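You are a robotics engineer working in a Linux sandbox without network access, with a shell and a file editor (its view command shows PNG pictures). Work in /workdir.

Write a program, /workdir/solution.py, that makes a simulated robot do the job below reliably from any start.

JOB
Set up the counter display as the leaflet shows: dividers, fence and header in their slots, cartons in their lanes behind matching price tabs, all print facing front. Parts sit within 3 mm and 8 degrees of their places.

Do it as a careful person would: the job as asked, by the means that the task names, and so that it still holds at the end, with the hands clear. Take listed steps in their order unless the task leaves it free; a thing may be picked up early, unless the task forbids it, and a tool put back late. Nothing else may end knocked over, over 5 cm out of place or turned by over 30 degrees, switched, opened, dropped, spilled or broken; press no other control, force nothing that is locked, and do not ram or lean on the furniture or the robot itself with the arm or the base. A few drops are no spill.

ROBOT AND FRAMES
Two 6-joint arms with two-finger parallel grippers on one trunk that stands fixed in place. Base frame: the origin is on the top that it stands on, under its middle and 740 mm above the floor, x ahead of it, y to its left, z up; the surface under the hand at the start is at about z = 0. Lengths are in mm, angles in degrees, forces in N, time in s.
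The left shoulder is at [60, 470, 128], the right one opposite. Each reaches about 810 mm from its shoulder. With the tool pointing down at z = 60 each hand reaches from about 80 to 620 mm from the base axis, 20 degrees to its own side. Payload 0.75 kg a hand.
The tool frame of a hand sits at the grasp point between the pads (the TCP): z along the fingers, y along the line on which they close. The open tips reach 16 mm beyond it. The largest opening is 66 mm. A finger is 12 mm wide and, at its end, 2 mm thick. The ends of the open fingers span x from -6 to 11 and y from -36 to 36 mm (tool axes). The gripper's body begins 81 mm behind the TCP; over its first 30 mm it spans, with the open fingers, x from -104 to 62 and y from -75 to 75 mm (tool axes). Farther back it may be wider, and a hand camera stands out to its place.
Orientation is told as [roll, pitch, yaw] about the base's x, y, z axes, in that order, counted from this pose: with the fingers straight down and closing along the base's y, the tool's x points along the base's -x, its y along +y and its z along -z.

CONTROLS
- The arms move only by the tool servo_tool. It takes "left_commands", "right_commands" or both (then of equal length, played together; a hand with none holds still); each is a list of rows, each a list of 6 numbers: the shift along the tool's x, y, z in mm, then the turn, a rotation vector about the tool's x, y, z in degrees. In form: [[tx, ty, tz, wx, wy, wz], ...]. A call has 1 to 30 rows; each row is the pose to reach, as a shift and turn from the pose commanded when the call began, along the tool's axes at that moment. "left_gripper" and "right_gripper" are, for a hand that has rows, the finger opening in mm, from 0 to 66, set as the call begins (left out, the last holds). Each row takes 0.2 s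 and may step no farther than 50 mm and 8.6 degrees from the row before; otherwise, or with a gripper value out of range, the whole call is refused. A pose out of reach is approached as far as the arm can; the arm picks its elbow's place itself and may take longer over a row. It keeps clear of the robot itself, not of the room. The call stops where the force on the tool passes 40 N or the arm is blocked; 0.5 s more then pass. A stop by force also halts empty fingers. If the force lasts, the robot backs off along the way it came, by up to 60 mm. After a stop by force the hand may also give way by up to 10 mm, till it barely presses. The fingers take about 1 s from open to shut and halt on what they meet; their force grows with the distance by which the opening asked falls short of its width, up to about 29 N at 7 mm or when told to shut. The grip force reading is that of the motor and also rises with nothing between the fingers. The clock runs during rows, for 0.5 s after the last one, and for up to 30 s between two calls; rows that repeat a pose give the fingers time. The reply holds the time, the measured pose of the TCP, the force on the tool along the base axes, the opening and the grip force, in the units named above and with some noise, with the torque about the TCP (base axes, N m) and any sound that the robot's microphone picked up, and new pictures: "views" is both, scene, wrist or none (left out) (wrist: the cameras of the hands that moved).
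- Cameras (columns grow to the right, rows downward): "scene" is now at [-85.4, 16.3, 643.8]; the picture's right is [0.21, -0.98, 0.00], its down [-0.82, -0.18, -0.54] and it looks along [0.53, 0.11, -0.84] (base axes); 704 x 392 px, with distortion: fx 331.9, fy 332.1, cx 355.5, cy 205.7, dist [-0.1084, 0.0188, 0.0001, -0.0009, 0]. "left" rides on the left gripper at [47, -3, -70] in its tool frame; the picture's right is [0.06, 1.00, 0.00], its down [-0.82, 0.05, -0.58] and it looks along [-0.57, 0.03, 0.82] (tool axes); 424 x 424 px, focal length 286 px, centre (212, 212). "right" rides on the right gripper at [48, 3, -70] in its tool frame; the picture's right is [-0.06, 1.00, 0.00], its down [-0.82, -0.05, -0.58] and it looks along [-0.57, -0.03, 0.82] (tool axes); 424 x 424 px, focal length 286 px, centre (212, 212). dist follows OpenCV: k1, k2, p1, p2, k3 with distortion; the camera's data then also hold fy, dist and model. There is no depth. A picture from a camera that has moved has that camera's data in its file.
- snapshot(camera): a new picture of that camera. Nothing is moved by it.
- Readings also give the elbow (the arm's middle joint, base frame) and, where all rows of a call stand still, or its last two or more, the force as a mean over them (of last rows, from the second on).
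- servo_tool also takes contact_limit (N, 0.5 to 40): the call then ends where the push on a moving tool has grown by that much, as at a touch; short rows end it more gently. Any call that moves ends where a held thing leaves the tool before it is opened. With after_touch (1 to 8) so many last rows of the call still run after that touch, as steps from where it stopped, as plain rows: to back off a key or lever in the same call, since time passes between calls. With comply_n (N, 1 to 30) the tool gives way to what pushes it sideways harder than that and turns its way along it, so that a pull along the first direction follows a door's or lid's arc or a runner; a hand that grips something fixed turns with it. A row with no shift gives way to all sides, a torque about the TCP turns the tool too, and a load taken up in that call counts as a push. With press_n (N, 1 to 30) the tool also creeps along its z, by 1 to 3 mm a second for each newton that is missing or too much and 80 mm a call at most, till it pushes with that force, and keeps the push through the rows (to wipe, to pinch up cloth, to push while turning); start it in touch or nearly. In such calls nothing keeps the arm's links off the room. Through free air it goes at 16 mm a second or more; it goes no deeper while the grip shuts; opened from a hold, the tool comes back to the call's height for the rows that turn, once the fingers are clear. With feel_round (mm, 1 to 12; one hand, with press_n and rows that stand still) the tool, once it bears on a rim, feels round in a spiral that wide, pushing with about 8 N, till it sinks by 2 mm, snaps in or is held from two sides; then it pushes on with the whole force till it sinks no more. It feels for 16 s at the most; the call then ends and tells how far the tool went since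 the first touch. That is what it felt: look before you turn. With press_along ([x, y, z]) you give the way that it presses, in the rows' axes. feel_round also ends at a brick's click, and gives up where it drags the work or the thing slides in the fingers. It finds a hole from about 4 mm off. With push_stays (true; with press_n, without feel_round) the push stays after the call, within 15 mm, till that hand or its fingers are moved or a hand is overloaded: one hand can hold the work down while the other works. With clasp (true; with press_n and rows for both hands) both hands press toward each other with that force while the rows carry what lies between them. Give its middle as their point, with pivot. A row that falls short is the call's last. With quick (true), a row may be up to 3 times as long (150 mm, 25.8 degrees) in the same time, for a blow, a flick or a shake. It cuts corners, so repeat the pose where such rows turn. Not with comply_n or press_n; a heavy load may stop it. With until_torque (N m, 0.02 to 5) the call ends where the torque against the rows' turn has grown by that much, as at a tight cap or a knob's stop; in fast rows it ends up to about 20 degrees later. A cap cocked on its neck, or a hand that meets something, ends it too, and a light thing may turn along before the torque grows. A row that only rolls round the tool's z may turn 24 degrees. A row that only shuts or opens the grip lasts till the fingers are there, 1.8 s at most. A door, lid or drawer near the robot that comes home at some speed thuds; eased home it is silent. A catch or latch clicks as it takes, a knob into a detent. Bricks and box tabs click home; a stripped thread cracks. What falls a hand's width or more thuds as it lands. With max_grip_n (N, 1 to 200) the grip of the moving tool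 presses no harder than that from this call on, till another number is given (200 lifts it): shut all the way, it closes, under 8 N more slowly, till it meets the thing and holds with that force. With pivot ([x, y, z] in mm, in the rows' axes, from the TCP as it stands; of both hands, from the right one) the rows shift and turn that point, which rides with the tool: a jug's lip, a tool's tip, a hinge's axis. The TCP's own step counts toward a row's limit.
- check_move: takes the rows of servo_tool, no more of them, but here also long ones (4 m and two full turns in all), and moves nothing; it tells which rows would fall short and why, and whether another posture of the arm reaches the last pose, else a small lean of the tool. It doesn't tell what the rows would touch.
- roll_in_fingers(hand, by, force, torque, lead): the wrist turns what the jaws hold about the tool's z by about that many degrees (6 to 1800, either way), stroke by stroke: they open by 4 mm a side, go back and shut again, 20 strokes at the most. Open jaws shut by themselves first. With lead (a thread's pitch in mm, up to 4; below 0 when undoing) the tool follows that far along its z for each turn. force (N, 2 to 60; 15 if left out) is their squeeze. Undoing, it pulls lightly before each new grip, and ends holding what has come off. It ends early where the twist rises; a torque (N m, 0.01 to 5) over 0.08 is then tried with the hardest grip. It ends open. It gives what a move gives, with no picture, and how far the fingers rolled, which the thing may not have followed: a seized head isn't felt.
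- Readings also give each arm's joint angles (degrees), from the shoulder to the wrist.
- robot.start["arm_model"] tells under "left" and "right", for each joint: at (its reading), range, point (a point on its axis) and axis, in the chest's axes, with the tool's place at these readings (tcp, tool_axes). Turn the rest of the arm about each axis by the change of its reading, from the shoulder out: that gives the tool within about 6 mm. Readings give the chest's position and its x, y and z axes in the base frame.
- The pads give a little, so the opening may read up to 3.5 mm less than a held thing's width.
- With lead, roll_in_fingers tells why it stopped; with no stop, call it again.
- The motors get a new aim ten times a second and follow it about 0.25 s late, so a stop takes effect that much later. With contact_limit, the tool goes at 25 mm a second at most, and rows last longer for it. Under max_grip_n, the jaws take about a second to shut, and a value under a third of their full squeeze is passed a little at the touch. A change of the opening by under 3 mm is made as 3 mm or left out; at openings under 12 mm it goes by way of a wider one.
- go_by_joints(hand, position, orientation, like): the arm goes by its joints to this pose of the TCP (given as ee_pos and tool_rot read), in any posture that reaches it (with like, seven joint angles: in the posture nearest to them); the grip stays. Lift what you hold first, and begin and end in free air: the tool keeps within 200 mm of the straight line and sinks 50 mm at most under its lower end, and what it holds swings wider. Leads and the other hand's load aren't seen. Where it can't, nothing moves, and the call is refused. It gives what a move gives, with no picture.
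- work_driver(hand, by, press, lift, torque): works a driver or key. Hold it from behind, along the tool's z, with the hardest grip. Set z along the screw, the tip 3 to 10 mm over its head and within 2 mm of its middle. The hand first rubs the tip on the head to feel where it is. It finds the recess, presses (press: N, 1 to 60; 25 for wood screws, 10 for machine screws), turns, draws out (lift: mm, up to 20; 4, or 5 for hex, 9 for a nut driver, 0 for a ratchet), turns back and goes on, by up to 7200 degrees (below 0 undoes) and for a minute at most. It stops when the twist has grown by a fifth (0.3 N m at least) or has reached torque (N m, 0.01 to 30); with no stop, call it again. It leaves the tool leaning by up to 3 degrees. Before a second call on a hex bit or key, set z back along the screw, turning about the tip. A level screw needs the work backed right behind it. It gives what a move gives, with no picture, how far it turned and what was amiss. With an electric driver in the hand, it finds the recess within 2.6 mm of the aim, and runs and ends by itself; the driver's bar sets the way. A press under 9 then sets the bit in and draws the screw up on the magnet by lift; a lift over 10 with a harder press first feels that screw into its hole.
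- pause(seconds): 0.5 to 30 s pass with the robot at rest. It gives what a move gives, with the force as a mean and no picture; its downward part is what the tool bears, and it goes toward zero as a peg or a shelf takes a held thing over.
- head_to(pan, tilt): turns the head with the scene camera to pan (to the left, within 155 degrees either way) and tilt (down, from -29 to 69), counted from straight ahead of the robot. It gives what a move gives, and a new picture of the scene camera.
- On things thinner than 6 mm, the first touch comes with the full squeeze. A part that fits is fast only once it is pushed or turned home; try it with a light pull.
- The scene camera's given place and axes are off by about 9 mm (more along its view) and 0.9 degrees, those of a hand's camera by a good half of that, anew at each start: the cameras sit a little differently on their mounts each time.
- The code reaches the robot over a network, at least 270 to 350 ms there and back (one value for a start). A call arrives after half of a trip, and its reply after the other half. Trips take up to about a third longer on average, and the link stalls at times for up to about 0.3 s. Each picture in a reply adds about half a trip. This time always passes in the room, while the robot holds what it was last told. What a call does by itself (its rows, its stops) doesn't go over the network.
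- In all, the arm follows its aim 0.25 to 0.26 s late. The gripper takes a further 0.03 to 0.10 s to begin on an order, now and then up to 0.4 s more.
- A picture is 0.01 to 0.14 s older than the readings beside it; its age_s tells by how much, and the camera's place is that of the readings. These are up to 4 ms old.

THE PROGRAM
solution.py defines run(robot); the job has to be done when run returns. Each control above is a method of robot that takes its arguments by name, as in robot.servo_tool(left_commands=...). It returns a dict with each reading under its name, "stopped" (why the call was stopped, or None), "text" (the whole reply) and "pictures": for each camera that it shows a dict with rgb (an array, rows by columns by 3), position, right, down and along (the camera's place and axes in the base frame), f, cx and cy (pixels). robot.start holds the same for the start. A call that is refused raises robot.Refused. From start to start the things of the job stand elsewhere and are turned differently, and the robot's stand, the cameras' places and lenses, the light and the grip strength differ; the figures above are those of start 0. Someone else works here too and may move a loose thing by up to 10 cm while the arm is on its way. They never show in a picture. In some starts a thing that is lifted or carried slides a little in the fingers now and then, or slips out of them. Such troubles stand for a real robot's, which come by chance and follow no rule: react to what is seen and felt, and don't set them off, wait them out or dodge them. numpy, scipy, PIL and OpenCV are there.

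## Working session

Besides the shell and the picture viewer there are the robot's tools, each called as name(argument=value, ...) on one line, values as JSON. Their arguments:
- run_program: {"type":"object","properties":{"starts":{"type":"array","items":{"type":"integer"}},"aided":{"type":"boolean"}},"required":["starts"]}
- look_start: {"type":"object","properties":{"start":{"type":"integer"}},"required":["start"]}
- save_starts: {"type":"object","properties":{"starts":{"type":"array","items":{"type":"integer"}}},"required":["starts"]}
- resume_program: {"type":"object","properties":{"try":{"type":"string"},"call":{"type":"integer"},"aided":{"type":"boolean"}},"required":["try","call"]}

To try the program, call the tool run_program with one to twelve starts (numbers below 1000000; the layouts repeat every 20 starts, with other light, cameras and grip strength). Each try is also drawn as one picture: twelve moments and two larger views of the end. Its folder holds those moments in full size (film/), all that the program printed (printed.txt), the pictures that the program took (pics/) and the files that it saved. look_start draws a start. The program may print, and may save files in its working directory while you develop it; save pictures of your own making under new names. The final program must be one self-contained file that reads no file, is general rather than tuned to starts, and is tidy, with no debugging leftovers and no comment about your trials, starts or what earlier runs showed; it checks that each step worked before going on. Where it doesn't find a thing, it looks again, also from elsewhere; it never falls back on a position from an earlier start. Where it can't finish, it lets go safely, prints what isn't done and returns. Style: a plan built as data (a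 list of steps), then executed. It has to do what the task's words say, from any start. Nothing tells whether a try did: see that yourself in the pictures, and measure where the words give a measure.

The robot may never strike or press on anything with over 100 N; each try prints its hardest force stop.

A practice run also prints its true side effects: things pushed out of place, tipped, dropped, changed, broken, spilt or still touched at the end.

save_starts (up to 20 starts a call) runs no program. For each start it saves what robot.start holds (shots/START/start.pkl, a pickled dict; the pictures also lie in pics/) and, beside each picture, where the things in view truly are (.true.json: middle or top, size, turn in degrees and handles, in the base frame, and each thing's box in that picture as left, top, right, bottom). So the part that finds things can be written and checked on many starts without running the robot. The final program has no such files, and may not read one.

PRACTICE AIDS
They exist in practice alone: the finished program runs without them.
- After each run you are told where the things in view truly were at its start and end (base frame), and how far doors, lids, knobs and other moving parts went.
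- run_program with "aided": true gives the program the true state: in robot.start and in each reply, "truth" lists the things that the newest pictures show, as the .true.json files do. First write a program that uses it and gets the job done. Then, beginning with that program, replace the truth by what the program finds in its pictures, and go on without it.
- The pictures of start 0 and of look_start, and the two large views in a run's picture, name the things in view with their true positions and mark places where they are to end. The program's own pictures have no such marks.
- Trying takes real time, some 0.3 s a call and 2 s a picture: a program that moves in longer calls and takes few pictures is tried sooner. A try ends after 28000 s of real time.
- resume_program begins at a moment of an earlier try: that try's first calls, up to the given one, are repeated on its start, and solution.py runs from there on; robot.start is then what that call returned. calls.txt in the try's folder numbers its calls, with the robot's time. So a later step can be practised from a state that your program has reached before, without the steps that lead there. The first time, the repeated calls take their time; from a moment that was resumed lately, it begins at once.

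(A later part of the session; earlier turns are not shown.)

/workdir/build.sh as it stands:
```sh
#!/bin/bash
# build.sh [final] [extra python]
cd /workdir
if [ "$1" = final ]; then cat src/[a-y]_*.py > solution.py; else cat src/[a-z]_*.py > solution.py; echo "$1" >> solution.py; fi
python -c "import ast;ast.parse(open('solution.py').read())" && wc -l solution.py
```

run_program(starts=[340,341,343,344,347,349,353,355,357,392])

```text
start 340: the program ran to its end; ended at 115 s after 97 calls; force stops 0; side effects: none; picture: runs/022_start340/film.png
truly, at the start (base frame, mm): lane divider middle [320.0, -165.0, 30.0], turned 0.0 degrees; lane divider middle [320.0, -220.0, 30.0], turned 0.0 degrees; lane divider middle [320.0, -275.0, 30.0], turned 0.0 degrees; lane divider middle [320.0, -330.0, 30.0], turned 0.0 degrees; front fence middle [195.0, -250.0, 30.0], turned -90.0 degrees; header panel middle [441.0, -280.0, 82.0], turned -90.0 degrees; orange price tab middle [190.0, 345.0, 28.0], turned -90.0 degrees; peg carton middle [262.0, 350.0, 41.0], turned -87.0 degrees; peg carton middle [262.0, 262.0, 41.0], turned -92.0 degrees; peg carton middle [262.0, 174.0, 41.0], turned -89.0 degrees; teal price tab middle [190.0, 260.0, 28.0], turned -90.0 degrees; straw carton middle [422.0, 350.0, 60.0], turned -92.0 degrees; straw carton middle [422.0, 262.0, 60.0], turned -89.0 degrees; purple price tab middle [190.0, 175.0, 28.0], turned -90.0 degrees; tea light carton middle [340.0, 350.0, 41.0], turned -89.0 degrees; tea light carton middle [340.0, 262.0, 41.0], turned -87.0 degrees
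truly, at the end (base frame, mm): lane divider middle [320.0, -165.0, 30.0], turned 0.0 degrees; lane divider middle [320.0, -220.0, 30.0], turned 0.0 degrees; lane divider middle [320.0, -275.0, 30.0], turned 0.0 degrees; lane divider middle [320.0, -330.0, 30.0], turned 0.0 degrees; front fence middle [195.0, -250.0, 30.0], turned -90.0 degrees; header panel middle [441.0, -280.0, 82.0], turned -90.0 degrees; orange price tab middle [190.0, 345.0, 28.0], turned -90.0 degrees; peg carton middle [262.0, 350.0, 41.0], turned -87.0 degrees; peg carton middle [262.0, 262.0, 41.0], turned -92.0 degrees; peg carton middle [262.0, 174.0, 41.0], turned -89.0 degrees; teal price tab middle [190.0, 260.0, 28.0], turned -90.0 degrees; straw carton middle [422.0, 350.0, 60.0], turned -92.0 degrees; straw carton middle [422.0, 262.0, 60.0], turned -89.0 degrees; purple price tab middle [190.0, 175.0, 28.0], turned -90.0 degrees; tea light carton middle [340.0, 350.0, 41.0], turned -89.0 degrees; tea light carton middle [340.0, 262.0, 41.0], turned -87.0 degrees
trying again
the right arm stopped: right hand out of reach, approached as far as the arm can; trying again
the right arm stopped: right hand out of reach, approached as far as the arm can; trying again
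the right arm stopped: right hand out of reach, approached as far as the arm can; trying again
the right arm stopped: right hand out of reach, approached as far as the arm can; trying again
the right arm stopped: right hand out of reach, approached as far as the arm can; trying again
the right arm stopped: right hand out of reach, approached as far as the arm can; trying again
the right arm stopped: right hand out of reach, approached as far as the arm can; trying again
the right arm stopped: right hand out of reach, approached as far as the arm can; trying again
the right arm stopped: right hand out of reach, approached as far as the arm can; trying again
the right arm stopped: right hand out of reach, approached as far as the arm can; trying again
the right arm stopped: right hand out of reach, approached as far as the arm can; trying again
the right arm stopped: right hand out of reach, approached as far as the arm can; trying again
the right arm stopped: right hand out of reach, approached as far as the arm can; trying again
the right arm stopped: right hand out of reach, approached as far as the arm can; trying again
the right arm stopped: right hand out of reach, approached as far as the arm can; trying again
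the right arm stopped: right hand out of reach, approached as far as the arm can; trying again
the right arm stopped: right hand out of reach, approached as far as the arm can; trying again
the right arm stopped: right hand out of reach, approached as far as the arm can; trying again
the right arm stopped: right hand out of reach, approached as far as the arm can; trying again
the right arm stopped: right hand out of reach, approached as far as the arm can; trying again
the right arm stopped: right hand out of reach, approached as far as the arm can; trying again
the right arm stopped: right hand out of reach, approached as far as the arm can; trying again
the right arm stopped: right hand out of reach, approached as far as the arm can; trying again
the right arm stopped: right hand out of reach, approached as far as the arm can; trying again
the right arm stopped: right hand out of reach, approached as far as the arm can; trying again
the right arm stopped: right hand out of reach, approached as far as the arm can; trying again
[]
cpu 1 real 84

start 341: the program ran to its end; ended at 2176 s after 819 calls; force stops 0; side effects: none; picture: runs/022_start341/film.png
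truly, at the start (base frame, mm): lane divider middle [370.0, -215.0, 30.0], turned 0.0 degrees; lane divider middle [370.0, -270.0, 30.0], turned 0.0 degrees; lane divider middle [370.0, -325.0, 30.0], turned 0.0 degrees; lane divider middle [370.0, -380.0, 30.0], turned 0.0 degrees; front fence middle [245.0, -300.0, 30.0], turned -90.0 degrees; header panel middle [491.0, -330.0, 82.0], turned -90.0 degrees; orange price tab middle [240.0, 295.0, 28.0], turned -90.0 degrees; peg carton middle [312.0, 300.0, 41.0], turned -87.0 degrees; peg carton middle [312.0, 212.0, 41.0], turned -92.0 degrees; peg carton middle [312.0, 124.0, 41.0], turned -89.0 degrees; teal price tab middle [240.0, 210.0, 28.0], turned -90.0 degrees; straw carton middle [472.0, 300.0, 60.0], turned -92.0 degrees; straw carton middle [472.0, 212.0, 60.0], turned -89.0 degrees; purple price tab middle [240.0, 125.0, 28.0], turned -90.0 degrees; tea light carton middle [390.0, 300.0, 41.0], turned -89.0 degrees; tea light carton middle [390.0, 212.0, 41.0], turned -87.0 degrees
truly, at the end (base frame, mm): lane divider middle [345.0, 38.0, 36.0], turned 0.0 degrees; lane divider middle [346.0, -22.0, 36.0], turned 0.0 degrees; lane divider middle [345.0, -68.0, 36.0], turned 0.0 degrees; lane divider middle [346.0, -127.0, 36.0], turned 0.0 degrees; front fence middle [264.0, -44.0, 36.0], turned -90.0 degrees; header panel middle [417.0, -312.0, 26.0], turned -90.0 degrees; orange price tab middle [242.0, 7.0, 34.0], turned -90.0 degrees; peg carton middle [312.0, 300.0, 41.0], turned -87.0 degrees; peg carton middle [312.0, 212.0, 41.0], turned -92.0 degrees; peg carton middle [312.0, 124.0, 41.0], turned -89.0 degrees; teal price tab middle [163.0, 9.0, 19.0], turned -180.0 degrees; straw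 carton middle [472.0, 300.0, 60.0], turned -92.0 degrees; straw carton middle [472.0, 212.0, 60.0], turned -89.0 degrees; purple price tab middle [242.0, -98.0, 34.0], turned -90.0 degrees; tea light carton middle [390.0, 300.0, 41.0], turned -89.0 degrees; tea light carton middle [390.0, 212.0, 41.0], turned -87.0 degrees
the divider slipped out of the fingers; trying again
the fence slipped out of the fingers; trying again
the purple tab slipped out of the fingers; trying again
the teal tab slipped out of the fingers; trying again
the fingers did not close on the teal tab; trying again
the fingers did not close on the teal tab; trying again
the orange tab slipped out of the fingers; trying again
the header slipped out of the fingers; trying again
no way to grip the fallen header; trying again
no way to grip the fallen header; trying again
no way to grip the fallen header; trying again
no way to grip the fallen header; trying again
no way to grip the fallen header; trying again
no way to grip the fallen header; trying again
no way to grip the fallen header; trying again
[0, 1, 2, 3, 4, 5, 7]
cpu 170 real 1972

start 343: the program ran to its end; ended at 2319 s after 849 calls; force stops 0; side effects: none; picture: runs/022_start343/film.png
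truly, at the start (base frame, mm): lane divider middle [370.0, -215.0, 30.0], turned 0.0 degrees; lane divider middle [370.0, -270.0, 30.0], turned 0.0 degrees; lane divider middle [370.0, -325.0, 30.0], turned 0.0 degrees; lane divider middle [370.0, -380.0, 30.0], turned 0.0 degrees; front fence middle [245.0, -300.0, 30.0], turned -90.0 degrees; header panel middle [491.0, -330.0, 82.0], turned -90.0 degrees; orange price tab middle [240.0, 295.0, 28.0], turned -90.0 degrees; peg carton middle [312.0, 300.0, 41.0], turned -87.0 degrees; peg carton middle [312.0, 212.0, 41.0], turned -92.0 degrees; peg carton middle [292.0, 121.0, 41.0], turned 124.0 degrees; teal price tab middle [240.0, 210.0, 28.0], turned -90.0 degrees; straw carton middle [472.0, 300.0, 60.0], turned -92.0 degrees; straw carton middle [472.0, 212.0, 60.0], turned -89.0 degrees; purple price tab middle [240.0, 125.0, 28.0], turned -90.0 degrees; tea light carton middle [390.0, 300.0, 41.0], turned -89.0 degrees; tea light carton middle [390.0, 212.0, 41.0], turned -87.0 degrees
truly, at the end (base frame, mm): lane divider middle [345.0, 37.0, 36.0], turned 0.0 degrees; lane divider middle [345.0, -23.0, 36.0], turned 0.0 degrees; lane divider middle [344.0, -67.0, 36.0], turned 0.0 degrees; lane divider middle [344.0, -128.0, 36.0], turned 0.0 degrees; front fence middle [263.0, -45.0, 36.0], turned -90.0 degrees; header panel middle [417.0, -266.0, 26.0], turned -87.0 degrees; orange price tab middle [241.0, 8.0, 34.0], turned -90.0 degrees; peg carton middle [312.0, 300.0, 41.0], turned -87.0 degrees; peg carton middle [312.0, 212.0, 41.0], turned -92.0 degrees; peg carton middle [298.0, 110.0, 41.0], turned 134.0 degrees; teal price tab middle [242.0, -45.0, 34.0], turned -90.0 degrees; straw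 carton middle [472.0, 299.0, 60.0], turned -92.0 degrees; straw carton middle [472.0, 211.0, 60.0], turned -89.0 degrees; purple price tab middle [172.0, 3.0, 19.0], turned -5.0 degrees; tea light carton middle [390.0, 300.0, 41.0], turned -89.0 degrees; tea light carton middle [390.0, 212.0, 41.0], turned -87.0 degrees
the divider slipped out of the fingers; trying again
the fence slipped out of the fingers; trying again
the purple tab slipped out of the fingers; trying again
no clear way for the left arm; trying again
the teal tab slipped out of the fingers; trying again
the teal tab could not be made out in its place; trying again
the orange tab slipped out of the fingers; trying again
the header slipped out of the fingers; trying again
no way to grip the fallen header; trying again
no way to grip the fallen header; trying again
the header is not where it was; trying again
the header is not where it was; trying again
no way to grip the fallen header; trying again
the header is not where it was; trying again
the header is not where it was; trying again
[0, 1, 2, 3, 4, 6, 7]
cpu 186 real 2018

start 344: the program ran to its end; ended at 2140 s after 788 calls; force stops 0; side effects: none; picture: runs/022_start344/film.png
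truly, at the start (base frame, mm): lane divider middle [370.0, -215.0, 30.0], turned 0.0 degrees; lane divider middle [370.0, -270.0, 30.0], turned 0.0 degrees; lane divider middle [370.0, -325.0, 30.0], turned 0.0 degrees; lane divider middle [370.0, -380.0, 30.0], turned 0.0 degrees; front fence middle [245.0, -300.0, 30.0], turned -90.0 degrees; header panel middle [494.0, -330.0, 82.0], turned -90.0 degrees; orange price tab middle [240.0, 295.0, 28.0], turned -90.0 degrees; peg carton middle [310.0, 309.0, 41.0], turned 87.0 degrees; peg carton middle [312.0, 212.0, 41.0], turned -92.0 degrees; peg carton middle [312.0, 124.0, 41.0], turned -89.0 degrees; teal price tab middle [240.0, 210.0, 28.0], turned -90.0 degrees; straw carton middle [472.0, 300.0, 60.0], turned -92.0 degrees; straw carton middle [472.0, 212.0, 60.0], turned -89.0 degrees; purple price tab middle [240.0, 125.0, 28.0], turned -90.0 degrees; tea light carton middle [390.0, 300.0, 41.0], turned -89.0 degrees; tea light carton middle [390.0, 212.0, 41.0], turned -87.0 degrees
truly, at the end (base frame, mm): lane divider middle [345.0, -127.0, 36.0], turned 0.0 degrees; lane divider middle [345.0, 38.0, 36.0], turned 0.0 degrees; lane divider middle [345.0, -22.0, 36.0], turned 0.0 degrees; lane divider middle [345.0, -67.0, 36.0], turned 0.0 degrees; front fence middle [264.0, -45.0, 36.0], turned -90.0 degrees; header panel middle [578.0, -312.0, 8.0], turned -89.0 degrees; orange price tab middle [241.0, 8.0, 34.0], turned -90.0 degrees; peg carton middle [310.0, 309.0, 41.0], turned 87.0 degrees; peg carton middle [291.0, 234.0, 41.0], turned -90.0 degrees; peg carton middle [312.0, 124.0, 41.0], turned -89.0 degrees; teal price tab middle [243.0, -45.0, 34.0], turned -90.0 degrees; straw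 carton middle [472.0, 300.0, 60.0], turned -92.0 degrees; straw carton middle [472.0, 212.0, 60.0], turned -89.0 degrees; purple price tab middle [242.0, -98.0, 34.0], turned -90.0 degrees; tea light carton middle [390.0, 300.0, 41.0], turned -89.0 degrees; tea light carton middle [390.0, 212.0, 41.0], turned -87.0 degrees
the divider slipped out of the fingers; trying again
the fingers did not close on the divider; trying again
the fence slipped out of the fingers; trying again
the purple tab slipped out of the fingers; trying again
the teal tab slipped out of the fingers; trying again
the teal tab could not be made out in its place; trying again
the orange tab slipped out of the fingers; trying again
the header slipped out of the fingers; trying again
the header is not where it was; trying again
the header is not where it was; trying again
the header is not where it was; trying again
the header is not where it was; trying again
no way to grip the fallen header; trying again
the header is not where it was; trying again
no way to grip the fallen header; trying again
[0, 1, 2, 3, 4, 5, 6, 7]
cpu 186 real 1963

start 347: the program ran to its end; ended at 2464 s after 861 calls; force stops 6, the hardest at 45 N; side effects: none; picture: runs/022_start347/film.png
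truly, at the start (base frame, mm): lane divider middle [370.0, -215.0, 30.0], turned 0.0 degrees; lane divider middle [370.0, -270.0, 30.0], turned 0.0 degrees; lane divider middle [370.0, -325.0, 30.0], turned 0.0 degrees; lane divider middle [370.0, -380.0, 30.0], turned 0.0 degrees; front fence middle [245.0, -300.0, 30.0], turned -90.0 degrees; header panel middle [491.0, -330.0, 82.0], turned -90.0 degrees; orange price tab middle [240.0, 295.0, 28.0], turned -90.0 degrees; peg carton middle [312.0, 300.0, 41.0], turned -87.0 degrees; peg carton middle [312.0, 212.0, 41.0], turned -92.0 degrees; peg carton middle [312.0, 124.0, 41.0], turned -89.0 degrees; teal price tab middle [240.0, 210.0, 28.0], turned -90.0 degrees; straw carton middle [472.0, 300.0, 60.0], turned -92.0 degrees; straw carton middle [472.0, 212.0, 60.0], turned -89.0 degrees; purple price tab middle [240.0, 125.0, 28.0], turned -90.0 degrees; tea light carton middle [390.0, 300.0, 41.0], turned -89.0 degrees; tea light carton middle [390.0, 212.0, 41.0], turned -87.0 degrees
truly, at the end (base frame, mm): lane divider middle [346.0, 38.0, 36.0], turned 0.0 degrees; lane divider middle [346.0, -127.0, 36.0], turned 0.0 degrees; lane divider middle [345.0, -22.0, 36.0], turned 0.0 degrees; lane divider middle [345.0, -67.0, 36.0], turned 0.0 degrees; front fence middle [220.0, -300.0, 14.0], turned -90.0 degrees; header panel middle [554.0, -271.0, 60.0], turned -91.0 degrees; orange price tab middle [243.0, 8.0, 34.0], turned -90.0 degrees; peg carton middle [312.0, 300.0, 41.0], turned -87.0 degrees; peg carton middle [312.0, 212.0, 41.0], turned -92.0 degrees; peg carton middle [176.0, 171.0, 29.0], turned -90.0 degrees; teal price tab middle [243.0, -44.0, 34.0], turned -90.0 degrees;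 straw carton middle [472.0, 300.0, 60.0], turned -92.0 degrees; straw carton middle [472.0, 212.0, 60.0], turned -89.0 degrees; purple price tab middle [256.0, 56.0, 33.0], turned -90.0 degrees; tea light carton middle [390.0, 300.0, 41.0], turned -89.0 degrees; tea light carton middle [390.0, 212.0, 41.0], turned -87.0 degrees
the divider slipped out of the fingers; trying again
the fingers did not close on the divider; trying again
the fingers did not close on the divider; trying again
the fence slipped out of the fingers; trying again
the right arm stopped: stopped in row 1 (right hand): the force on the tool passed its limit at 45 N (the readings are from after the stop); the commanded pose is now the measured one; trying again
the right arm stopped: stopped in row 1 (right hand): the force on the tool passed its limit at 41 N (the readings are from after the stop); the commanded pose is now the measured one; trying again
the right arm stopped: stopped in row 8 (right hand): the force on the tool passed its limit at 41 N (the readings are from after the stop); the commanded pose is now the measured one; trying again
the right arm stopped: stopped in row 6 (right hand): the force on the tool passed its limit at 44 N (the readings are from after the stop); the commanded pose is now the measured one; trying again
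the fence slipped out of the fingers; trying again
the right arm stopped: stopped in row 7 (right hand): the force on the tool passed its limit at 40 N (the readings are from after the stop); the commanded pose is now the measured one; trying again
the right arm stopped: stopped in row 1 (right hand): the force on the tool passed its limit at 40 N (the readings are from after the stop); the commanded pose is now the measured one; trying again
the purple tab slipped out of the fingers; trying again
no way to grip the purple tab; trying again
no way to grip the purple tab; trying again
no way to grip the purple tab; trying again
no way to grip the purple tab; trying again
no way to grip the purple tab; trying again
no way to grip the purple tab; trying again
the teal tab slipped out of the fingers; trying again
the orange tab slipped out of the fingers; trying again
the header slipped out of the fingers; trying again
no way to grip the fallen header; trying again
no way to grip the fallen header; trying again
the header is not where it was; trying again
the header is not where it was; trying again
the header is not where it was; trying again
no way to grip the fallen header; trying again
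the header is not where it was; trying again
[0, 1, 2, 3, 6, 7]
cpu 257 real 2209

start 349: the program ran to its end; ended at 2971 s after 1018 calls; force stops 1, the hardest at 45 N; side effects: none; picture: runs/022_start349/film.png
truly, at the start (base frame, mm): lane divider middle [320.0, -165.0, 30.0], turned 0.0 degrees; lane divider middle [320.0, -220.0, 30.0], turned 0.0 degrees; lane divider middle [320.0, -275.0, 30.0], turned 0.0 degrees; lane divider middle [320.0, -330.0, 30.0], turned 0.0 degrees; front fence middle [195.0, -250.0, 30.0], turned -90.0 degrees; header panel middle [441.0, -280.0, 82.0], turned -90.0 degrees; orange price tab middle [190.0, 345.0, 28.0], turned -90.0 degrees; peg carton middle [262.0, 350.0, 41.0], turned -87.0 degrees; peg carton middle [262.0, 262.0, 41.0], turned -92.0 degrees; peg carton middle [262.0, 174.0, 41.0], turned -89.0 degrees; teal price tab middle [190.0, 260.0, 28.0], turned -90.0 degrees; straw carton middle [422.0, 350.0, 60.0], turned -92.0 degrees; straw carton middle [422.0, 262.0, 60.0], turned -89.0 degrees; purple price tab middle [190.0, 175.0, 28.0], turned -90.0 degrees; tea light carton middle [340.0, 350.0, 41.0], turned -89.0 degrees; tea light carton middle [345.0, 254.0, 41.0], turned -73.0 degrees
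truly, at the end (base frame, mm): lane divider middle [295.0, 88.0, 36.0], turned 0.0 degrees; lane divider middle [295.0, 28.0, 36.0], turned 0.0 degrees; lane divider middle [295.0, -77.0, 36.0], turned -180.0 degrees; lane divider middle [295.0, -17.0, 36.0], turned 0.0 degrees; front fence middle [214.0, 5.0, 36.0], turned 90.0 degrees; header panel middle [380.0, -182.0, 44.0], turned -102.0 degrees; orange price tab middle [192.0, 59.0, 34.0], turned -90.0 degrees; peg carton middle [262.0, 351.0, 41.0], turned -87.0 degrees; peg carton middle [262.0, 263.0, 41.0], turned -92.0 degrees; peg carton middle [262.0, 175.0, 41.0], turned -89.0 degrees; teal price tab middle [192.0, 6.0, 34.0], turned -90.0 degrees; straw carton middle [422.0, 351.0, 60.0], turned -92.0 degrees; straw carton middle [422.0, 263.0, 60.0], turned -89.0 degrees; purple price tab middle [193.0, -46.0, 34.0], turned -90.0 degrees; tea light carton middle [340.0, 351.0, 41.0], turned -89.0 degrees; tea light carton middle [345.0, 255.0, 41.0], turned -73.0 degrees
the divider slipped out of the fingers; trying again
the fence slipped out of the fingers; trying again
the right arm stopped: stopped in row 7 (right hand): the force on the tool passed its limit at 45 N (the readings are from after the stop); the commanded pose is now the measured one; trying again
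the purple tab slipped out of the fingers; trying again
the teal tab slipped out of the fingers; trying again
the orange tab slipped out of the fingers; trying again
the fingers did not close on the orange tab; trying again
the fingers did not close on the orange tab; trying again
the fingers did not close on the orange tab; trying again
the header slipped out of the fingers; trying again
the header is not where it was; trying again
the header is not where it was; trying again
no way to grip the fallen header; trying again
no way to grip the fallen header; trying again
the header is not where it was; trying again
the header is not where it was; trying again
the header is not where it was; trying again
[0, 1, 2, 3, 4, 5, 6, 7]
cpu 258 real 2654

start 353: the program ran to its end; ended at 2197 s after 796 calls; force stops 0; side effects: none; picture: runs/022_start353/film.png
truly, at the start (base frame, mm): lane divider middle [370.0, -165.0, 30.0], turned 0.0 degrees; lane divider middle [370.0, -220.0, 30.0], turned 0.0 degrees; lane divider middle [370.0, -275.0, 30.0], turned 0.0 degrees; lane divider middle [370.0, -330.0, 30.0], turned 0.0 degrees; front fence middle [245.0, -250.0, 30.0], turned -90.0 degrees; header panel middle [494.0, -280.0, 82.0], turned -90.0 degrees; orange price tab middle [240.0, 345.0, 28.0], turned -90.0 degrees; peg carton middle [312.0, 350.0, 41.0], turned -87.0 degrees; peg carton middle [312.0, 262.0, 41.0], turned -92.0 degrees; peg carton middle [312.0, 174.0, 41.0], turned -89.0 degrees; teal price tab middle [240.0, 260.0, 28.0], turned -90.0 degrees; straw carton middle [472.0, 350.0, 60.0], turned -92.0 degrees; straw carton middle [472.0, 262.0, 60.0], turned -89.0 degrees; purple price tab middle [240.0, 175.0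, 28.0], turned -90.0 degrees; tea light carton middle [382.0, 365.0, 41.0], turned 93.0 degrees; tea light carton middle [390.0, 262.0, 41.0], turned -87.0 degrees
truly, at the end (base frame, mm): lane divider middle [345.0, -78.0, 36.0], turned 0.0 degrees; lane divider middle [345.0, 88.0, 36.0], turned 0.0 degrees; lane divider middle [345.0, 28.0, 36.0], turned 0.0 degrees; lane divider middle [346.0, -17.0, 36.0], turned 0.0 degrees; front fence middle [264.0, 5.0, 36.0], turned -90.0 degrees; header panel middle [426.0, 5.0, 88.0], turned -90.0 degrees; orange price tab middle [242.0, 58.0, 34.0], turned -91.0 degrees; peg carton middle [312.0, 350.0, 41.0], turned -87.0 degrees; peg carton middle [312.0, 262.0, 41.0], turned -92.0 degrees; peg carton middle [312.0, 174.0, 41.0], turned -89.0 degrees; teal price tab middle [167.0, 0.0, 19.0], turned 4.0 degrees; straw carton middle [472.0, 350.0, 60.0], turned -92.0 degrees; straw carton middle [472.0, 262.0, 60.0], turned -89.0 degrees; purple price tab middle [242.0, -48.0, 34.0], turned -90.0 degrees; tea light carton middle [382.0, 365.0, 41.0], turned 93.0 degrees; tea light carton middle [390.0, 262.0, 41.0], turned -87.0 degrees
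the divider slipped out of the fingers; trying again
the fence slipped out of the fingers; trying again
the purple tab slipped out of the fingers; trying again
the teal tab slipped out of the fingers; trying again
the orange tab slipped out of the fingers; trying again
the header slipped out of the fingers; trying again
[0, 1, 2, 3, 4, 5, 7, 16]
cpu 161 real 1978

start 355: the program ran to its end; ended at 2817 s after 1068 calls; force stops 2, the hardest at 49 N; side effects: none; picture: runs/022_start355/film.png
truly, at the start (base frame, mm): lane divider middle [370.0, -215.0, 30.0], turned 0.0 degrees; lane divider middle [370.0, -270.0, 30.0], turned 0.0 degrees; lane divider middle [370.0, -325.0, 30.0], turned 0.0 degrees; lane divider middle [370.0, -380.0, 30.0], turned 0.0 degrees; front fence middle [245.0, -300.0, 30.0], turned -90.0 degrees; header panel middle [491.0, -330.0, 82.0], turned -90.0 degrees; orange price tab middle [240.0, 295.0, 28.0], turned -90.0 degrees; peg carton middle [312.0, 300.0, 41.0], turned -87.0 degrees; peg carton middle [312.0, 212.0, 41.0], turned -92.0 degrees; peg carton middle [312.0, 124.0, 41.0], turned -89.0 degrees; teal price tab middle [240.0, 210.0, 28.0], turned -90.0 degrees; straw carton middle [472.0, 300.0, 60.0], turned -92.0 degrees; straw carton middle [472.0, 212.0, 60.0], turned -89.0 degrees; purple price tab middle [240.0, 125.0, 28.0], turned -90.0 degrees; tea light carton middle [390.0, 300.0, 41.0], turned -89.0 degrees; tea light carton middle [390.0, 212.0, 41.0], turned -87.0 degrees
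truly, at the end (base frame, mm): lane divider middle [345.0, 38.0, 36.0], turned 0.0 degrees; lane divider middle [346.0, -22.0, 36.0], turned 0.0 degrees; lane divider middle [346.0, -67.0, 36.0], turned 0.0 degrees; lane divider middle [346.0, -127.0, 36.0], turned 0.0 degrees; front fence middle [265.0, -45.0, 36.0], turned -90.0 degrees; header panel middle [555.0, -299.0, 56.0], turned -88.0 degrees; orange price tab middle [242.0, 7.0, 34.0], turned -91.0 degrees; peg carton middle [312.0, 300.0, 41.0], turned -87.0 degrees; peg carton middle [312.0, 212.0, 41.0], turned -92.0 degrees; peg carton middle [312.0, 124.0, 41.0], turned -89.0 degrees; teal price tab middle [242.0, -44.0, 34.0], turned -90.0 degrees; straw carton middle [472.0, 300.0, 60.0], turned -92.0 degrees; straw carton middle [472.0, 212.0, 60.0], turned -89.0 degrees; purple price tab middle [242.0, -97.0, 34.0], turned -90.0 degrees; tea light carton middle [390.0, 300.0, 41.0], turned -89.0 degrees; tea light carton middle [390.0, 212.0, 41.0], turned -87.0 degrees
the divider slipped out of the fingers; trying again
the fence slipped out of the fingers; trying again
the right arm stopped: stopped in row 1 (right hand): the force on the tool passed its limit at 49 N (the readings are from after the stop); the commanded pose is now the measured one; trying again
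the right arm stopped: stopped in row 1 (right hand): the force on the tool passed its limit at 40 N (the readings are from after the stop); the commanded pose is now the measured one; trying again
the fence did not go all the way down; trying again
the purple tab slipped out of the fingers; trying again
the teal tab slipped out of the fingers; trying again
the fingers did not close on the teal tab; trying again
the fingers did not close on the teal tab; trying again
the fingers did not close on the teal tab; trying again
the orange tab slipped out of the fingers; trying again
the orange tab would not go in; trying again
the header slipped out of the fingers; trying again
no way to grip the fallen header; trying again
no way to grip the fallen header; trying again
no way to grip the fallen header; trying again
no way to grip the fallen header; trying again
the header is not where it was; trying again
no way to grip the fallen header; trying again
no way to grip the fallen header; trying again
[0, 1, 2, 3, 4, 5, 6, 7]
cpu 243 real 2788

start 357: the program ran to its end; ended at 2026 s after 778 calls; force stops 0; side effects: none; picture: runs/022_start357/film.png
truly, at the start (base frame, mm): lane divider middle [370.0, -165.0, 30.0], turned 0.0 degrees; lane divider middle [370.0, -220.0, 30.0], turned 0.0 degrees; lane divider middle [370.0, -275.0, 30.0], turned 0.0 degrees; lane divider middle [370.0, -330.0, 30.0], turned 0.0 degrees; front fence middle [245.0, -250.0, 30.0], turned -90.0 degrees; header panel middle [491.0, -280.0, 82.0], turned -90.0 degrees; orange price tab middle [240.0, 345.0, 28.0], turned -90.0 degrees; peg carton middle [312.0, 350.0, 41.0], turned -87.0 degrees; peg carton middle [312.0, 262.0, 41.0], turned -92.0 degrees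; peg carton middle [312.0, 174.0, 41.0], turned -89.0 degrees; teal price tab middle [240.0, 260.0, 28.0], turned -90.0 degrees; straw carton middle [472.0, 350.0, 60.0], turned -92.0 degrees; straw carton middle [472.0, 262.0, 60.0], turned -89.0 degrees; purple price tab middle [240.0, 175.0, 28.0], turned -90.0 degrees; tea light carton middle [390.0, 350.0, 41.0], turned -89.0 degrees; tea light carton middle [390.0, 262.0, 41.0], turned -87.0 degrees
truly, at the end (base frame, mm): lane divider middle [346.0, 87.0, 36.0], turned 0.0 degrees; lane divider middle [345.0, 28.0, 36.0], turned 0.0 degrees; lane divider middle [345.0, -17.0, 36.0], turned 0.0 degrees; lane divider middle [346.0, -77.0, 36.0], turned 0.0 degrees; front fence middle [264.0, 5.0, 36.0], turned 90.0 degrees; header panel middle [427.0, 6.0, 88.0], turned -90.0 degrees; orange price tab middle [242.0, 57.0, 34.0], turned -89.0 degrees; peg carton middle [312.0, 350.0, 41.0], turned -87.0 degrees; peg carton middle [312.0, 262.0, 41.0], turned -92.0 degrees; peg carton middle [312.0, 174.0, 41.0], turned -89.0 degrees; teal price tab middle [242.0, 5.0, 34.0], turned -90.0 degrees; straw carton middle [472.0, 350.0, 60.0], turned -92.0 degrees; straw carton middle [472.0, 262.0, 60.0], turned -89.0 degrees; purple price tab middle [173.0, 0.0, 19.0], turned 89.0 degrees; tea light carton middle [390.0, 350.0, 41.0], turned -89.0 degrees; tea light carton middle [390.0, 262.0, 41.0], turned -87.0 degrees
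the divider slipped out of the fingers; trying again
the fence slipped out of the fingers; trying again
the purple tab slipped out of the fingers; trying again
the teal tab slipped out of the fingers; trying again
the orange tab slipped out of the fingers; trying again
the header slipped out of the fingers; trying again
[0, 1, 2, 3, 4, 6, 7, 16]
cpu 151 real 1951

start 392: the program ran to its end; ended at 2276 s after 845 calls; force stops 0; side effects: none; picture: runs/022_start392/film.png
truly, at the start (base frame, mm): lane divider middle [370.0, -265.0, 30.0], turned 0.0 degrees; lane divider middle [370.0, -320.0, 30.0], turned 0.0 degrees; lane divider middle [370.0, -375.0, 30.0], turned 0.0 degrees; lane divider middle [370.0, -430.0, 30.0], turned 0.0 degrees; front fence middle [245.0, -350.0, 30.0], turned -90.0 degrees; header panel middle [493.0, -380.0, 82.0], turned -90.0 degrees; orange price tab middle [240.0, 245.0, 28.0], turned -90.0 degrees; peg carton middle [318.0, 259.0, 41.0], turned 95.0 degrees; peg carton middle [307.0, 176.0, 41.0], turned 10.0 degrees; peg carton middle [312.0, 74.0, 41.0], turned -89.0 degrees; teal price tab middle [240.0, 160.0, 28.0], turned -90.0 degrees; straw carton middle [472.0, 250.0, 60.0], turned -92.0 degrees; straw carton middle [472.0, 162.0, 60.0], turned -89.0 degrees; purple price tab middle [240.0, 75.0, 28.0], turned -90.0 degrees; tea light carton middle [390.0, 250.0, 41.0], turned -89.0 degrees; tea light carton middle [390.0, 162.0, 41.0], turned -87.0 degrees
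truly, at the end (base frame, mm): lane divider middle [346.0, -13.0, 36.0], turned 0.0 degrees; lane divider middle [346.0, -72.0, 36.0], turned 0.0 degrees; lane divider middle [346.0, -117.0, 36.0], turned 0.0 degrees; lane divider middle [346.0, -177.0, 36.0], turned 0.0 degrees; front fence middle [265.0, -95.0, 36.0], turned -90.0 degrees; header panel middle [421.0, -280.0, 44.0], turned -104.0 degrees; orange price tab middle [242.0, -42.0, 34.0], turned -91.0 degrees; peg carton middle [318.0, 259.0, 41.0], turned 95.0 degrees; peg carton middle [307.0, 176.0, 41.0], turned 10.0 degrees; peg carton middle [312.0, 74.0, 41.0], turned -89.0 degrees; teal price tab middle [243.0, -95.0, 34.0], turned -90.0 degrees; straw carton middle [472.0, 250.0, 60.0], turned -92.0 degrees; straw carton middle [472.0, 162.0, 60.0], turned -89.0 degrees; purple price tab middle [242.0, -147.0, 34.0], turned -91.0 degrees; tea light carton middle [390.0, 250.0, 41.0], turned -89.0 degrees; tea light carton middle [390.0, 162.0, 41.0], turned -87.0 degrees
the divider slipped out of the fingers; trying again
the fence slipped out of the fingers; trying again
the purple tab slipped out of the fingers; trying again
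the teal tab slipped out of the fingers; trying again
the teal tab did not go all the way down; trying again
the teal tab could not be made out in its place; trying again
the orange tab slipped out of the fingers; trying again
the fingers did not close on the orange tab; trying again
the header slipped out of the fingers; trying again
no way to grip the fallen header; trying again
no way to grip the fallen header; trying again
the header is not where it was; trying again
no way to grip the fallen header; trying again
the header is not where it was; trying again
the header is not where it was; trying again
the header is not where it was; trying again
[0, 1, 2, 3, 4, 5, 6, 7]
cpu 194 real 2243
```

```bash
cd /workdir; ./build.sh ""; wc -l src/*.py solution.py; head -30 runs/022_start340/calls.txt | cut -c1-220; cd dev; ./tr 22.340 160 | head -20
```

```text
2062 solution.py
   131 src/a_job.py
   143 src/b_shapes.py
   240 src/c_vision.py
   242 src/d_find.py
   289 src/e_arm.py
   923 src/f_work.py
    93 src/z_dev.py
  2062 solution.py
  4123 total
1 2.7 s servo_tool
2 8.9 s servo_tool
3 10.1 s servo_tool
4 11.1 s servo_tool
5 12.3 s servo_tool
6 13.3 s servo_tool
7 14.5 s servo_tool
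8 15.5 s servo_tool
9 16.7 s servo_tool
10 17.7 s servo_tool
11 19.0 s servo_tool
12 20.0 s servo_tool
13 21.2 s servo_tool
14 22.2 s servo_tool
15 23.4 s servo_tool
16 24.5 s servo_tool
17 25.7 s servo_tool
18 26.7 s servo_tool
19 27.9 s servo_tool
20 28.9 s servo_tool
21 30.1 s servo_tool
22 31.1 s servo_tool
23 32.3 s servo_tool
24 33.3 s servo_tool
25 34.5 s servo_tool
26 35.5 s servo_tool
27 36.9 s servo_tool
28 37.9 s servo_tool
29 39.1 s servo_tool
30 40.1 s servo_tool
[2 9s] REPLY {'stopped': 'stopped in row 24 (right hand): the arm was blocked; the commanded pose is now the measured one', 'stopped in row 24 (right hand)': 't
[2 9s] SETBACK the right arm stopped: stopped in row 24 (right hand): the arm was blocked; the commanded pose is now the measured one
[4 11s] SETBACK the right arm stopped: right hand out of reach, approached as far as the arm can
[6 13s] SETBACK the right arm stopped: right hand out of reach, approached as far as the arm can
[8 16s] SETBACK the right arm stopped: right hand out of reach, approached as far as the arm can
[10 18s] SETBACK the right arm stopped: right hand out of reach, approached as far as the arm can
[12 20s] SETBACK the right arm stopped: right hand out of reach, approached as far as the arm can
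[14 22s] SETBACK the right arm stopped: right hand out of reach, approached as far as the arm can
[16 24s] SETBACK the right arm stopped: right hand out of reach, approached as far as the arm can
[18 27s] SETBACK the right arm stopped: right hand out of reach, approached as far as the arm can
[20 29s] SETBACK the right arm stopped: right hand out of reach, approached as far as the arm can
[22 31s] SETBACK the right arm stopped: right hand out of reach, approached as far as the arm can
[24 33s] SETBACK the right arm stopped: right hand out of reach, approached as far as the arm can
[26 36s] SETBACK the right arm stopped: right hand out of reach, approached as far as the arm can
[28 38s] SETBACK the right arm stopped: right hand out of reach, approached as far as the arm can
[30 40s] SETBACK the right arm stopped: right hand out of reach, approached as far as the arm can
[32 42s] SETBACK the right arm stopped: right hand out of reach, approached as far as the arm can
[34 44s] SETBACK the right arm stopped: right hand out of reach, approached as far as the arm can
[36 47s] SETBACK the right arm stopped: right hand out of reach, approached as far as the arm can
[38 49s] SETBACK the right arm stopped: right hand out of reach, approached as far as the arm can
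```

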